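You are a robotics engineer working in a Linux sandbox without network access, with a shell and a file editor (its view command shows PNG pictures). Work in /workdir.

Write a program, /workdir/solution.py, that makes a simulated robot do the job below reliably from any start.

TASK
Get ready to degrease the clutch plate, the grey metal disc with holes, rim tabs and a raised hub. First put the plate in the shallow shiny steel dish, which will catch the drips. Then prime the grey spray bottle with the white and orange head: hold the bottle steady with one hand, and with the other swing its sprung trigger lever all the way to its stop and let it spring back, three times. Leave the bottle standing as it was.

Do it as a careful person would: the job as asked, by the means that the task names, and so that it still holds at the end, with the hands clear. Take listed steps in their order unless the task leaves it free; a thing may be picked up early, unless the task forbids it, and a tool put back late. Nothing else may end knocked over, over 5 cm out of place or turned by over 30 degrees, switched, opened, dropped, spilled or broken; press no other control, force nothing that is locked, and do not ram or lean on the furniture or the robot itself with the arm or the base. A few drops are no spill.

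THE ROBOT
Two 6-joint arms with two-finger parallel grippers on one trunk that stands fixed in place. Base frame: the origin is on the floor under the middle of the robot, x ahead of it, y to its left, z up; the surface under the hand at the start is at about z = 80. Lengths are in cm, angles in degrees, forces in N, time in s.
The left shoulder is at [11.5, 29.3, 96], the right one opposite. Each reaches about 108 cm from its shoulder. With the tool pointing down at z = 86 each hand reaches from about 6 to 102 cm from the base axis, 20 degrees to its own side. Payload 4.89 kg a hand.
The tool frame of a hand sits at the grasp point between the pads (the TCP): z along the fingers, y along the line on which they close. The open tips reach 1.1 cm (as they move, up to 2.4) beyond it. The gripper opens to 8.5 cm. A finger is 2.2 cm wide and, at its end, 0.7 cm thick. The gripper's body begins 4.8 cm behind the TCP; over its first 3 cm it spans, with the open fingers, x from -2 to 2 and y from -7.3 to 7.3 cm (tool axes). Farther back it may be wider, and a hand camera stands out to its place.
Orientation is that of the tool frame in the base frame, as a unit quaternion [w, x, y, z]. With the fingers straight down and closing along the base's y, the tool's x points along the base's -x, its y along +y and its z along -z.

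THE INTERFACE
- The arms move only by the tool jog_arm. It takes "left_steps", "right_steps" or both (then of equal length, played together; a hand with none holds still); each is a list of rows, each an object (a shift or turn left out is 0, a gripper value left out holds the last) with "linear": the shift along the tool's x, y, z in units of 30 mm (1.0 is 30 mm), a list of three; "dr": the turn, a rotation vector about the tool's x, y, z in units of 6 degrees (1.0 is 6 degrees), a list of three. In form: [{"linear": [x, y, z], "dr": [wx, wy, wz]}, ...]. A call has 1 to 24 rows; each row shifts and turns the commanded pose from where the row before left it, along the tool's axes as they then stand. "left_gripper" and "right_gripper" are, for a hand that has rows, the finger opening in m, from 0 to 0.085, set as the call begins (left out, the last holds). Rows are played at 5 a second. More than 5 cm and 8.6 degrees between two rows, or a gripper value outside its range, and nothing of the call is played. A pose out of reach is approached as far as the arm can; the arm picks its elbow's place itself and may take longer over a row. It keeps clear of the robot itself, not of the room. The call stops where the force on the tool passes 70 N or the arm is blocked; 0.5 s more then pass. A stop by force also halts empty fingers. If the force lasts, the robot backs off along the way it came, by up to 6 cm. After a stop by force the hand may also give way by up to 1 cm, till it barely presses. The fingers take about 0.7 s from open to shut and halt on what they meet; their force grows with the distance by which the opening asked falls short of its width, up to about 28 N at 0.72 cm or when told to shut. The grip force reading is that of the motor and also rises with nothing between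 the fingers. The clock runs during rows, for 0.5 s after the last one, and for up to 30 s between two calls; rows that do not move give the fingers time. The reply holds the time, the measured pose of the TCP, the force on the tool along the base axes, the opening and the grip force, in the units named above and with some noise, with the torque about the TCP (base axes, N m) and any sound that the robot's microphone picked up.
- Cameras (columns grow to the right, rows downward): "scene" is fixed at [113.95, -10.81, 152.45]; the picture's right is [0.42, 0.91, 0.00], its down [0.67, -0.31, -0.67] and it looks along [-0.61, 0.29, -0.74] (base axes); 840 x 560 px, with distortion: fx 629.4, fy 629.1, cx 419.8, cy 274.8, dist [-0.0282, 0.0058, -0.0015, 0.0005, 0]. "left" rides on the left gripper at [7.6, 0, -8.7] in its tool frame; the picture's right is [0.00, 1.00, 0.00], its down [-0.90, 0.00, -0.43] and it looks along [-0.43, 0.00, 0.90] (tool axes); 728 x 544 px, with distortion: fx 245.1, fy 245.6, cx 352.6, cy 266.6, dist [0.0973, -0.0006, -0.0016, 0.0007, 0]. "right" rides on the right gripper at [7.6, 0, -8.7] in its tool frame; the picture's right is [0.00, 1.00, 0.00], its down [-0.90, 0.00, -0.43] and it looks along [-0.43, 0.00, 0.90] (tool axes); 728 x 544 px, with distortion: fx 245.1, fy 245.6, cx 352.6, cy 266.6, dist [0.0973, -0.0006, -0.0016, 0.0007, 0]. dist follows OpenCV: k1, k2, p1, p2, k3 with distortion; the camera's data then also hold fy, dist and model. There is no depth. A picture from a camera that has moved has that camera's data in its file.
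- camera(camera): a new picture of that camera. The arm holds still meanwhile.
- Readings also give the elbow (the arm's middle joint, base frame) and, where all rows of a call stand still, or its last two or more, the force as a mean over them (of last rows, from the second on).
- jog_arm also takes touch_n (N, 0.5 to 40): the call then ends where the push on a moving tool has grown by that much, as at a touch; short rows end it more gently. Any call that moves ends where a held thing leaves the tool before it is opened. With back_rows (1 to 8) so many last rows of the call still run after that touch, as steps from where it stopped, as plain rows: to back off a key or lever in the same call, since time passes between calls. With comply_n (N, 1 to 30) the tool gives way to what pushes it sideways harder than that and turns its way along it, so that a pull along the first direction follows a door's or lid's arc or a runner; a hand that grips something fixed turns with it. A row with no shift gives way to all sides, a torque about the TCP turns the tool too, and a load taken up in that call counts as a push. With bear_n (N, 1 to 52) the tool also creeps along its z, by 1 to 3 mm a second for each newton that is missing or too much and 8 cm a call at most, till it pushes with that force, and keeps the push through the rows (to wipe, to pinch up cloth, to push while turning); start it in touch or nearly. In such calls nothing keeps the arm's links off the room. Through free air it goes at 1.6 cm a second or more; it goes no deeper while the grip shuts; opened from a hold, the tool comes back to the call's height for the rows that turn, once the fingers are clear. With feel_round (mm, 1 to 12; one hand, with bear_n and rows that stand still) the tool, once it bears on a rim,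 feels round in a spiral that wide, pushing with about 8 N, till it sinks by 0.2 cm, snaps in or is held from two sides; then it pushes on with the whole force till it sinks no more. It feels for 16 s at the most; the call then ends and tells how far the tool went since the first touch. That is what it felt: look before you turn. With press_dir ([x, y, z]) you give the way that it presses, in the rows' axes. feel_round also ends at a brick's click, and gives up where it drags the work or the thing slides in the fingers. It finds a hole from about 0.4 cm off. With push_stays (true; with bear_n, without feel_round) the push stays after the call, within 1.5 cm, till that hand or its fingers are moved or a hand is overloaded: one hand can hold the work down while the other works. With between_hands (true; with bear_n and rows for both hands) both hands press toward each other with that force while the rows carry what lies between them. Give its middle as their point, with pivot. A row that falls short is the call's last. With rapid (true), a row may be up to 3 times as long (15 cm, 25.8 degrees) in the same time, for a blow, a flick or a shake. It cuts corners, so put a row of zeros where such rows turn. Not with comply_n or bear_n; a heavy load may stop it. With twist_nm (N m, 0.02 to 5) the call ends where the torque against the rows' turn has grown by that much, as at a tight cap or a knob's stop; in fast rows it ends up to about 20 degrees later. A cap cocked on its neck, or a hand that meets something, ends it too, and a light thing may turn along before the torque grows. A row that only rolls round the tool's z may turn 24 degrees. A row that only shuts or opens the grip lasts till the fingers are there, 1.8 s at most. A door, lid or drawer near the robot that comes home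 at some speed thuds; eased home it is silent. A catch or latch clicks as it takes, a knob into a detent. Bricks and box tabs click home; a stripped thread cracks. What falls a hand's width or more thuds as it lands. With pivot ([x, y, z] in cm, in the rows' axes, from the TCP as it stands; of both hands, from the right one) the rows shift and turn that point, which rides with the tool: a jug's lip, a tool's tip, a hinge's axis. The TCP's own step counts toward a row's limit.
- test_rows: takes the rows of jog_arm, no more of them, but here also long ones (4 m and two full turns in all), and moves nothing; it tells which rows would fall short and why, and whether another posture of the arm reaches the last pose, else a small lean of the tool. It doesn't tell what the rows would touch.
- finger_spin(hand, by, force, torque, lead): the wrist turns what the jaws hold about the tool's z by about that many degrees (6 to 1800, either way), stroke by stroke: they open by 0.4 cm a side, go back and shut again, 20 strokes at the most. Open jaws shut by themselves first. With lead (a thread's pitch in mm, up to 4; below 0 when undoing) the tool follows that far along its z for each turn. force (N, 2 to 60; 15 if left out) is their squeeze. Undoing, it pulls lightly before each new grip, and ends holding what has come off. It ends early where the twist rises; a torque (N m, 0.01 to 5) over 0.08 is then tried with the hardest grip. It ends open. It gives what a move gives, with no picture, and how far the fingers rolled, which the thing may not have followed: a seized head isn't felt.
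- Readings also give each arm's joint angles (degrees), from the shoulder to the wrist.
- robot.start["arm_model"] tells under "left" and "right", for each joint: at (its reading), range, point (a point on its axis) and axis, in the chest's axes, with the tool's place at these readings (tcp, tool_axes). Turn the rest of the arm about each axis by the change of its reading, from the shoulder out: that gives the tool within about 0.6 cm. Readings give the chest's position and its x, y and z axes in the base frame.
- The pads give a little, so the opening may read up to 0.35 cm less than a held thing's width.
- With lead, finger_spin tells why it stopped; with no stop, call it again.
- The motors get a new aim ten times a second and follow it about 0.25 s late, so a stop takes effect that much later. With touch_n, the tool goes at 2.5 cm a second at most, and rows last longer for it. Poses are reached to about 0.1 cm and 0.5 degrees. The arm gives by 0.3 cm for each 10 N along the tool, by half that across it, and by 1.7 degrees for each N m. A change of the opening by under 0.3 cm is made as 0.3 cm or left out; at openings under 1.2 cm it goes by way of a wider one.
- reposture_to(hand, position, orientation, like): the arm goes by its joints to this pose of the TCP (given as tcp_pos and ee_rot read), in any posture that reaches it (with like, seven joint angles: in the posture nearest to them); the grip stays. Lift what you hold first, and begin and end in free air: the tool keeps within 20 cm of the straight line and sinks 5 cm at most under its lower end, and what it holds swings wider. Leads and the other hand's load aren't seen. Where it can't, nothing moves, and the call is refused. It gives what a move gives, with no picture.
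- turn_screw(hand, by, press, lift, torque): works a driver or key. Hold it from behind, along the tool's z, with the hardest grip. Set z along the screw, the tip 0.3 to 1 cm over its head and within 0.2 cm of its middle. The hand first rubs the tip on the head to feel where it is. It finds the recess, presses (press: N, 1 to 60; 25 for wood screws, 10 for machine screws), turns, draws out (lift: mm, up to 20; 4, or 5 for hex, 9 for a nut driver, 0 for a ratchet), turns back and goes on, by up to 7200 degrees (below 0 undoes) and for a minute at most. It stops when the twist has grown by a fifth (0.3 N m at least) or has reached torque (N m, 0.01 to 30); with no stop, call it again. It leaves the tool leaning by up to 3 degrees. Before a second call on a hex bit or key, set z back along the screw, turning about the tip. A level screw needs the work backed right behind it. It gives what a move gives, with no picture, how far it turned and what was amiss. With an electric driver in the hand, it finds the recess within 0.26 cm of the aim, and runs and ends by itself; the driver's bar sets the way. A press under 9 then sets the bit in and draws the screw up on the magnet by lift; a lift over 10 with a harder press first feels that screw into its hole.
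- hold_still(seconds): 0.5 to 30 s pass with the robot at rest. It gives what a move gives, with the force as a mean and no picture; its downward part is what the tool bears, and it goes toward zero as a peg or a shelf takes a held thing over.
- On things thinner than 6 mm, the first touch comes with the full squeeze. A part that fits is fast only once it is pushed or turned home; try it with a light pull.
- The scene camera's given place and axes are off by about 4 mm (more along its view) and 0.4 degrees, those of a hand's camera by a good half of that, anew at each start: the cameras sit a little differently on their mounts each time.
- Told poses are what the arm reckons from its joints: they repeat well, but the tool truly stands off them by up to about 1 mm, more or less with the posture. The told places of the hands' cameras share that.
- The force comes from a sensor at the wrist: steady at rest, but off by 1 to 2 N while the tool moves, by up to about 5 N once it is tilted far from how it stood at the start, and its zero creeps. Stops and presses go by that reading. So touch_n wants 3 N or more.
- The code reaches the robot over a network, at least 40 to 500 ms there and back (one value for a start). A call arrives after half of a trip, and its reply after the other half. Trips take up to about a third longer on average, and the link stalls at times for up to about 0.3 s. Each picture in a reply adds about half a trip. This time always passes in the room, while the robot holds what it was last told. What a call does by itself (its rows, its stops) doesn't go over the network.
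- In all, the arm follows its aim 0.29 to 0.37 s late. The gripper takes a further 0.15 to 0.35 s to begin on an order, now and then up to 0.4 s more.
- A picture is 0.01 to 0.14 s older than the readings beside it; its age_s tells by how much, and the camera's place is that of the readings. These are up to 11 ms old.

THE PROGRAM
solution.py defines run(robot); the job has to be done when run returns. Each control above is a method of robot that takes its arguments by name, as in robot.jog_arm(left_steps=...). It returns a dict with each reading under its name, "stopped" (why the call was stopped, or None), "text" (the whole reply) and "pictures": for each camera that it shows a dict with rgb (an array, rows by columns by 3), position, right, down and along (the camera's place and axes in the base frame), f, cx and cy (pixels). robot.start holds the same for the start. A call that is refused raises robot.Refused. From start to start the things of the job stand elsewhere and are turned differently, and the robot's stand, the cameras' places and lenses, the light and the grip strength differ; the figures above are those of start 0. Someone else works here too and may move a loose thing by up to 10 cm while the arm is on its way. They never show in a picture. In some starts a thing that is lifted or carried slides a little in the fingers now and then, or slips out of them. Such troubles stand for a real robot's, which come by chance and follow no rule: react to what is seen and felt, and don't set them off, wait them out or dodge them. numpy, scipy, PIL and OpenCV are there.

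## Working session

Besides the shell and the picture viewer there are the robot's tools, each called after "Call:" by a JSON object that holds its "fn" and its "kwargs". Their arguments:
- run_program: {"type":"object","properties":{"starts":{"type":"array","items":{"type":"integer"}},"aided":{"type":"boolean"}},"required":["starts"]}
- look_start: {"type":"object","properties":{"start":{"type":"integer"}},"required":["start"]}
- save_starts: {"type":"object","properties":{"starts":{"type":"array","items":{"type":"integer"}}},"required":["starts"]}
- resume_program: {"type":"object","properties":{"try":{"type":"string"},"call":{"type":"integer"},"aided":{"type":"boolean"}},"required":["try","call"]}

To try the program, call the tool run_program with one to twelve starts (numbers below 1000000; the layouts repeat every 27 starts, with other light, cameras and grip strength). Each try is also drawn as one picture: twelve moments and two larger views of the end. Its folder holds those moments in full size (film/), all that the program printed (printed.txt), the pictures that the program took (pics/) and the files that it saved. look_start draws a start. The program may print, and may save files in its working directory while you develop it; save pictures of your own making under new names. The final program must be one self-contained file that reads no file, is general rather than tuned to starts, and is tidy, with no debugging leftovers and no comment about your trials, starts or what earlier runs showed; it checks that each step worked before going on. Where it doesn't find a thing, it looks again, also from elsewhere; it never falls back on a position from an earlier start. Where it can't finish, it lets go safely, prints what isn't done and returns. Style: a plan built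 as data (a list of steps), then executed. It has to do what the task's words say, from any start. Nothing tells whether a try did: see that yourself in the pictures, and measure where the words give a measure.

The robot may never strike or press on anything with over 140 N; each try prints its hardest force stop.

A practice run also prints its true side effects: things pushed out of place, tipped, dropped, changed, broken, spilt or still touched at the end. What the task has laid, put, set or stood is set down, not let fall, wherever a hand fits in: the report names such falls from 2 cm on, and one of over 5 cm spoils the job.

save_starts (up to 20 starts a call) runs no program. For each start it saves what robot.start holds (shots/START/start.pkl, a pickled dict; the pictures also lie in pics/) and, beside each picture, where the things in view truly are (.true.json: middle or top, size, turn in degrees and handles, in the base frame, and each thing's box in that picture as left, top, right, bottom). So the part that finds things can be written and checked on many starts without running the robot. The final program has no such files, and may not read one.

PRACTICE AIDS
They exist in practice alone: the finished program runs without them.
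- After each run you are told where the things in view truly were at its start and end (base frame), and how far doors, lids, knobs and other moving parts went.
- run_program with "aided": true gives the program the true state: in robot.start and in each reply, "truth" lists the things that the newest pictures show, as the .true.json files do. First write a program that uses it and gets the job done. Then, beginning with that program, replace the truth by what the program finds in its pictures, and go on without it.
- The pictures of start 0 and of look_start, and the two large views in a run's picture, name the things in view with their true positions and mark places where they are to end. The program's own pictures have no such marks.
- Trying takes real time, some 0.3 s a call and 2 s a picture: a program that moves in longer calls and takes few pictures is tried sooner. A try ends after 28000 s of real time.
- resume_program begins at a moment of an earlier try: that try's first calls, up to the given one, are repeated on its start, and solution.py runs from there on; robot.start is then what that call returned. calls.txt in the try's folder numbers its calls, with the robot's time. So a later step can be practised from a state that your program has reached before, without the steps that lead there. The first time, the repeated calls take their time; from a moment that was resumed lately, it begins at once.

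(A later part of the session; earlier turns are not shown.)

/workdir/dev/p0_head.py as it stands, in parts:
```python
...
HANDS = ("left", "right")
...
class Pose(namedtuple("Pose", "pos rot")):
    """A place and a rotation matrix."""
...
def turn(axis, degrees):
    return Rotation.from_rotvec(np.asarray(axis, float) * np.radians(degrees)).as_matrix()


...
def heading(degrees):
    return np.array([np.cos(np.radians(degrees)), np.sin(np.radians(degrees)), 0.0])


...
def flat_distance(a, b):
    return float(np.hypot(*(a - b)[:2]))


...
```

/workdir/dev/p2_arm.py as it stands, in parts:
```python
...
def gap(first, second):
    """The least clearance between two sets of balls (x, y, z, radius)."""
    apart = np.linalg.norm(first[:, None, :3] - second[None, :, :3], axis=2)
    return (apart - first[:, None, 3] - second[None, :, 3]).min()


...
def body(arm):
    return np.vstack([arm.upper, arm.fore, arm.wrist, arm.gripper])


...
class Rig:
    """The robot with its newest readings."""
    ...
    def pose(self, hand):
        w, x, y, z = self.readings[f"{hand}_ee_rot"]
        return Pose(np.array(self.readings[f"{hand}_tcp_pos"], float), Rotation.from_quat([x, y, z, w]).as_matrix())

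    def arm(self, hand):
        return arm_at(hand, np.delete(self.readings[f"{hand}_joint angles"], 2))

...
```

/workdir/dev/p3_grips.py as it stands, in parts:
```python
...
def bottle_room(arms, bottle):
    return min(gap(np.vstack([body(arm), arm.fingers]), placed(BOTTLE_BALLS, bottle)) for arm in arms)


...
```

```bash
cd /workdir/dev; cat > t_start.py <<'EOF'
import os,json,pickle,time,sys
exec(open('p0_head.py').read()+open('p1_vision.py').read()+open('p2_arm.py').read()+open('p3_grips.py').read())
np.set_printoptions(precision=1,suppress=True,linewidth=170)
class R: pass
for s in sorted(map(int,os.listdir('../shots'))):
    d=pickle.load(open(f'../shots/{s}/start.pkl','rb'))
    r=R(); r.start=d; rig=Rig(r)
    A=[rig.arm(h) for h in HANDS]
    T={}
    for c in ['scene','left','right']:
        for t in json.load(open(f'../shots/{s}/pics/000_{c}.true.json'))['things']: T.setdefault(t['name'],t)
    b=T['degreaser spray']; B=Pose(np.array(b['centre'][:2]+[80])-0.95*heading(b['yaw']+180),turn(Z,b['yaw']+180))
    P,D=(np.array(T[n]['centre']) for n in('clutch plate','bolt dish'))
    near=[]
    for n,t in T.items():
        if n not in('clutch plate','bolt dish','degreaser spray','degreaser spray trigger'):
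            c=np.array(t.get('centre',t.get('top',[0,0,0])))
            dd=min(flat_distance(c,q) for q in np.linspace(P,D,20))
            if dd<22: near.append((n[:12],round(dd),t.get('size')))
    print(s,d['chest position'],[round(float(np.linalg.norm(a.tool.pos-rig.pose(h).pos)),2) for a,h in zip(A,HANDS)],[a.tool.pos for a in A],'arms %.0f'%gap(body(A[0]),body(A[1])),'bottle %.1f'%bottle_room(A,B),'P-D %.0f D-B %.0f'%(flat_distance(P,D),flat_distance(D,B.pos)),P[2],near)
print([k for k in d])
EOF
python t_start.py | sed 's/array//g'
```

```text
0 [0.0, 0.03, 95.99] [0.07, 0.06] [([ 55.3,  48.7, 109. ]), ([ 47.1,  -5.5, 112.5])] arms 36 bottle 10.2 P-D 22 D-B 22 81.7 []
1 [0.01, 0.01, 96.01] [0.06, 0.05] [([ 55.8,  25.9, 104.2]), ([ 50.7, -24. , 108.6])] arms 36 bottle 4.2 P-D 30 D-B 33 81.7 []
2 [0.01, 0.0, 96.01] [0.08, 0.05] [([ 57.5,  37.7, 101.8]), ([ 54.2, -14.5, 108.6])] arms 39 bottle 7.9 P-D 35 D-B 54 81.7 []
3 [-0.01, -0.0, 95.99] [0.02, 0.07] [([ 59.2,  41.1, 109.2]), ([ 54.8, -11.4, 109.5])] arms 39 bottle 18.5 P-D 22 D-B 36 81.7 [('toothbrush', 19, [19.0, 1.6, 1.5])]
4 [-0.02, -0.0, 95.99] [0.04, 0.06] [([ 67.1,  43.5, 109. ]), ([ 56.9, -20.8, 104.2])] arms 42 bottle 10.9 P-D 32 D-B 36 81.7 [('toothbrush', 16, [19.0, 1.6, 1.5])]
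5 [0.0, 0.01, 95.98] [0.08, 0.02] [([ 53.6,  28.7, 101.7]), ([ 52.4, -19.9, 104.4])] arms 34 bottle -0.5 P-D 25 D-B 31 81.7 []
6 [0.01, 0.0, 96.0] [0.09, 0.06] [([ 61.5,  20.8, 108.9]), ([ 56.8, -34.4, 105.9])] arms 41 bottle 7.0 P-D 30 D-B 49 81.7 [('toothbrush', 19, [19.0, 1.6, 1.5])]
7 [-0.0, -0.0, 95.99] [0.08, 0.06] [([ 63.4,  32.2, 106.9]), ([ 70.6, -38. , 102.1])] arms 41 bottle 24.1 P-D 30 D-B 24 81.7 []
8 [-0.0, -0.0, 96.0] [0.04, 0.07] [([ 65.7,  25. , 108.1]), ([ 51.3, -22.7, 107.7])] arms 36 bottle 9.8 P-D 26 D-B 55 81.7 []
9 [-0.02, -0.01, 96.0] [0.04, 0.09] [([ 54.8,  27.1, 108.7]), ([ 54.6, -25. , 111.8])] arms 38 bottle 14.1 P-D 27 D-B 33 81.7 []
10 [0.01, -0.03, 95.99] [0.02, 0.08] [([ 55.6,  36. , 110.4]), ([ 58.2, -13.7, 102.1])] arms 36 bottle 14.9 P-D 21 D-B 33 81.7 [('toothbrush', 19, [19.0, 1.6, 1.5])]
11 [-0.01, 0.01, 96.0] [0.03, 0.05] [([ 51.9,  20.9, 111. ]), ([ 61. , -17. , 102.8])] arms 26 bottle 21.3 P-D 38 D-B 31 81.7 []
12 [0.0, -0.0, 96.0] [0.01, 0.05] [([ 53. ,  37.3, 109.2]), ([ 54.8, -11.7, 110.1])] arms 35 bottle 16.7 P-D 27 D-B 20 81.7 []
13 [0.01, -0.01, 96.0] [0.04, 0.03] [([ 60.5,  31.4, 107.4]), ([ 68.7, -26.4, 102.8])] arms 41 bottle 9.9 P-D 19 D-B 54 81.7 []
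14 [-0.01, 0.0, 96.02] [0.07, 0.05] [([ 56.7,  31.2, 102.9]), ([ 64.1, -24.6, 109.8])] arms 41 bottle 18.8 P-D 34 D-B 32 81.7 []
15 [0.01, 0.01, 96.0] [0.04, 0.05] [([ 65.4,  31.1, 107.1]), ([ 54.8, -11.8, 108.3])] arms 30 bottle 8.4 P-D 22 D-B 59 81.7 []
16 [-0.01, -0.01, 96.01] [0.03, 0.11] [([ 55. ,  32.7, 102.2]), ([ 54.8, -12. , 103.5])] arms 30 bottle 2.3 P-D 25 D-B 54 81.7 [('charging cab', 21, None), ('taped parcel', 21, [16.8, 20.6, 5.0])]
17 [-0.01, 0.0, 95.99] [0.02, 0.07] [([ 62. ,  32.6, 103.7]), ([ 54.2, -14.3, 103.1])] arms 34 bottle 3.3 P-D 33 D-B 45 81.7 [('toothbrush', 17, [19.0, 1.6, 1.5])]
18 [0.01, 0.01, 96.0] [0.03, 0.05] [([ 60.4,  30.4, 103.9]), ([ 57.7, -22. , 109. ])] arms 39 bottle 9.3 P-D 27 D-B 31 81.7 []
19 [-0.02, -0.0, 96.0] [0.07, 0.06] [([ 64.6,  28.8, 103.6]), ([ 51.5, -22. , 111.3])] arms 39 bottle 13.8 P-D 26 D-B 38 81.7 []
20 [-0.0, -0.02, 96.0] [0.07, 0.08] [([ 54.1,  14.5, 106.2]), ([ 65.4, -41.9, 109.6])] arms 42 bottle 7.2 P-D 27 D-B 39 81.7 []
21 [-0.01, 0.0, 96.0] [0.05, 0.03] [([ 58.6,  48.5, 110.1]), ([ 54.9, -11.3, 107.6])] arms 42 bottle 6.0 P-D 20 D-B 40 81.7 []
22 [0.01, -0.01, 95.99] [0.03, 0.06] [([ 67.5,  40. , 107.9]), ([ 53.4, -17.2, 103. ])] arms 42 bottle 3.3 P-D 32 D-B 59 81.7 []
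23 [-0.01, 0.02, 96.0] [0.07, 0.07] [([ 69.2,  31.9, 104. ]), ([ 56.5, -26.8, 112.3])] arms 41 bottle 23.1 P-D 19 D-B 30 81.7 []
24 [0.01, -0.01, 95.99] [0.08, 0.03] [([ 60.8,  35.8, 106.5]), ([ 55. , -10.5, 110.8])] arms 33 bottle 13.0 P-D 20 D-B 53 81.7 []
25 [-0.01, 0.0, 96.0] [0.05, 0.08] [([ 48.7,  35.1, 112.6]), ([ 45.3, -14.2, 111.1])] arms 35 bottle 9.9 P-D 27 D-B 53 81.7 []
26 [0.01, 0.01, 95.99] [0.09, 0.06] [([ 60.3,  40.6, 108.9]), ([ 60.4, -13.2, 109.3])] arms 40 bottle 23.6 P-D 27 D-B 26 81.7 []
27 [0.02, -0.0, 96.01] [0.11, 0.09] [([ 60.8,  46.4, 101.8]), ([ 55.7,  -5.3, 103.1])] arms 38 bottle 7.0 P-D 22 D-B 22 81.7 []
28 [0.01, 0.0, 95.98] [0.08, 0.03] [([ 61.5,  31.1, 103.9]), ([ 54.6, -29.6, 103. ])] arms 41 bottle 4.6 P-D 30 D-B 33 81.7 []
29 [0.0, 0.0, 96.01] [0.02, 0.04] [([ 60.1,  41.6, 102.1]), ([ 55.2,  -9.8, 107.5])] arms 38 bottle 7.8 P-D 35 D-B 54 81.7 []
30 [-0.01, 0.01, 96.0] [0.04, 0.05] [([ 54.1,  33.8, 103.5]), ([ 53.6, -16.5, 104.8])] arms 36 bottle 13.2 P-D 22 D-B 36 81.7 [('toothbrush', 19, [19.0, 1.6, 1.5])]
31 [0.0, -0.01, 96.0] [0.04, 0.05] [([ 48.7,  27.7, 109.4]), ([ 58.7, -18.3, 108.1])] arms 33 bottle 11.7 P-D 32 D-B 36 81.7 [('toothbrush', 16, [19.0, 1.6, 1.5])]
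32 [-0.01, 0.0, 96.0] [0.06, 0.04] [([ 37. ,  63.7, 105.1]), ([ 64.2, -22.5, 109.8])] arms 36 bottle 5.3 P-D 25 D-B 31 81.7 []
33 [0.0, 0.0, 96.0] [0.03, 0.09] [([ 54.6,  12.6, 110.9]), ([ 63.1, -26.9, 103.1])] arms 27 bottle 9.2 P-D 30 D-B 49 81.7 [('toothbrush', 19, [19.0, 1.6, 1.5])]
34 [-0.02, 0.01, 95.98] [0.05, 0.03] [([ 61.7,  27.9, 109.8]), ([ 51.4, -22.4, 110.2])] arms 37 bottle 9.9 P-D 30 D-B 24 81.7 []
35 [0.01, 0.0, 96.02] [0.04, 0.04] [([ 59.6,  22.8, 107.8]), ([ 63.8, -18.1, 101.9])] arms 27 bottle 15.0 P-D 26 D-B 55 81.7 []
36 [0.01, 0.0, 96.0] [0.07, 0.04] [([ 56.6,  27.6, 111. ]), ([ 52.7, -19.1, 108.1])] arms 33 bottle 11.3 P-D 27 D-B 33 81.7 []
37 [-0.01, -0.01, 95.99] [0.07, 0.04] [([ 60.2,  44.5, 111.6]), ([ 54.7, -12.2, 107.6])] arms 42 bottle 18.7 P-D 21 D-B 33 81.7 [('toothbrush', 19, [19.0, 1.6, 1.5])]
38 [-0.01, -0.01, 95.99] [0.03, 0.04] [([ 56.7,  29.6, 109.7]), ([ 51.6, -21.9, 108.4])] arms 38 bottle 19.7 P-D 38 D-B 31 81.7 []
39 [-0.01, 0.01, 96.01] [0.06, 0.07] [([ 58.2,  42.4, 111. ]), ([ 55.6,  -6.6, 108.3])] arms 35 bottle 12.1 P-D 27 D-B 20 81.7 []
40 [0.02, 0.01, 96.0] [0.03, 0.05] [([ 51.4,  33.6, 111.7]), ([ 52.8, -18.7, 106.8])] arms 38 bottle 3.3 P-D 19 D-B 54 81.7 []
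41 [-0.0, 0.01, 96.01] [0.03, 0.07] [([ 57.4,  27.2, 105.7]), ([ 53.4, -17. , 107.4])] arms 30 bottle 6.5 P-D 34 D-B 32 81.7 []
42 [0.01, -0.01, 96.01] [0.1, 0.05] [([ 67.5,  43.6, 104. ]), ([ 65.1, -21.7, 104.3])] arms 42 bottle 8.5 P-D 22 D-B 59 81.7 []
46 [0.01, 0.01, 96.0] [0.09, 0.03] [([ 61. ,  23.5, 106.1]), ([ 69.2, -33.2, 102.3])] arms 41 bottle 28.1 P-D 26 D-B 38 81.7 [('toothbrush', 18, [19.0, 1.6, 1.5])]
73 [0.01, 0.02, 96.0] [0.04, 0.02] [([ 54.9,  26. , 106.6]), ([ 53.4, -17. , 107.5])] arms 29 bottle 10.0 P-D 26 D-B 38 81.7 [('toothbrush', 18, [19.0, 1.6, 1.5])]
100 [-0.0, 0.02, 95.99] [0.05, 0.07] [([ 63.1,  34.2, 112.3]), ([ 64.7, -24.9, 103. ])] arms 41 bottle 20.6 P-D 26 D-B 38 81.7 [('toothbrush', 18, [19.0, 1.6, 1.5])]
127 [0.0, 0.01, 95.99] [0.06, 0.04] [([ 60.2,  31.4, 105.5]), ([ 53.3, -17.2, 107.4])] arms 35 bottle 10.0 P-D 26 D-B 38 81.7 [('toothbrush', 18, [19.0, 1.6, 1.5])]
['stopped', 'text', 'time_s', 'left_tcp_pos', 'left_ee_rot', 'left_ft_force', 'left_ft_torque', 'left_gripper_width', 'left_grasp_force', 'left_joint angles', 'left_elbow', 'right_tcp_pos', 'right_ee_rot', 'right_ft_force', 'right_ft_torque', 'right_gripper_width', 'right_grasp_force', 'right_joint angles', 'right_elbow', 'chest position', 'chest axes', 'pictures', 'arm_model']
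```

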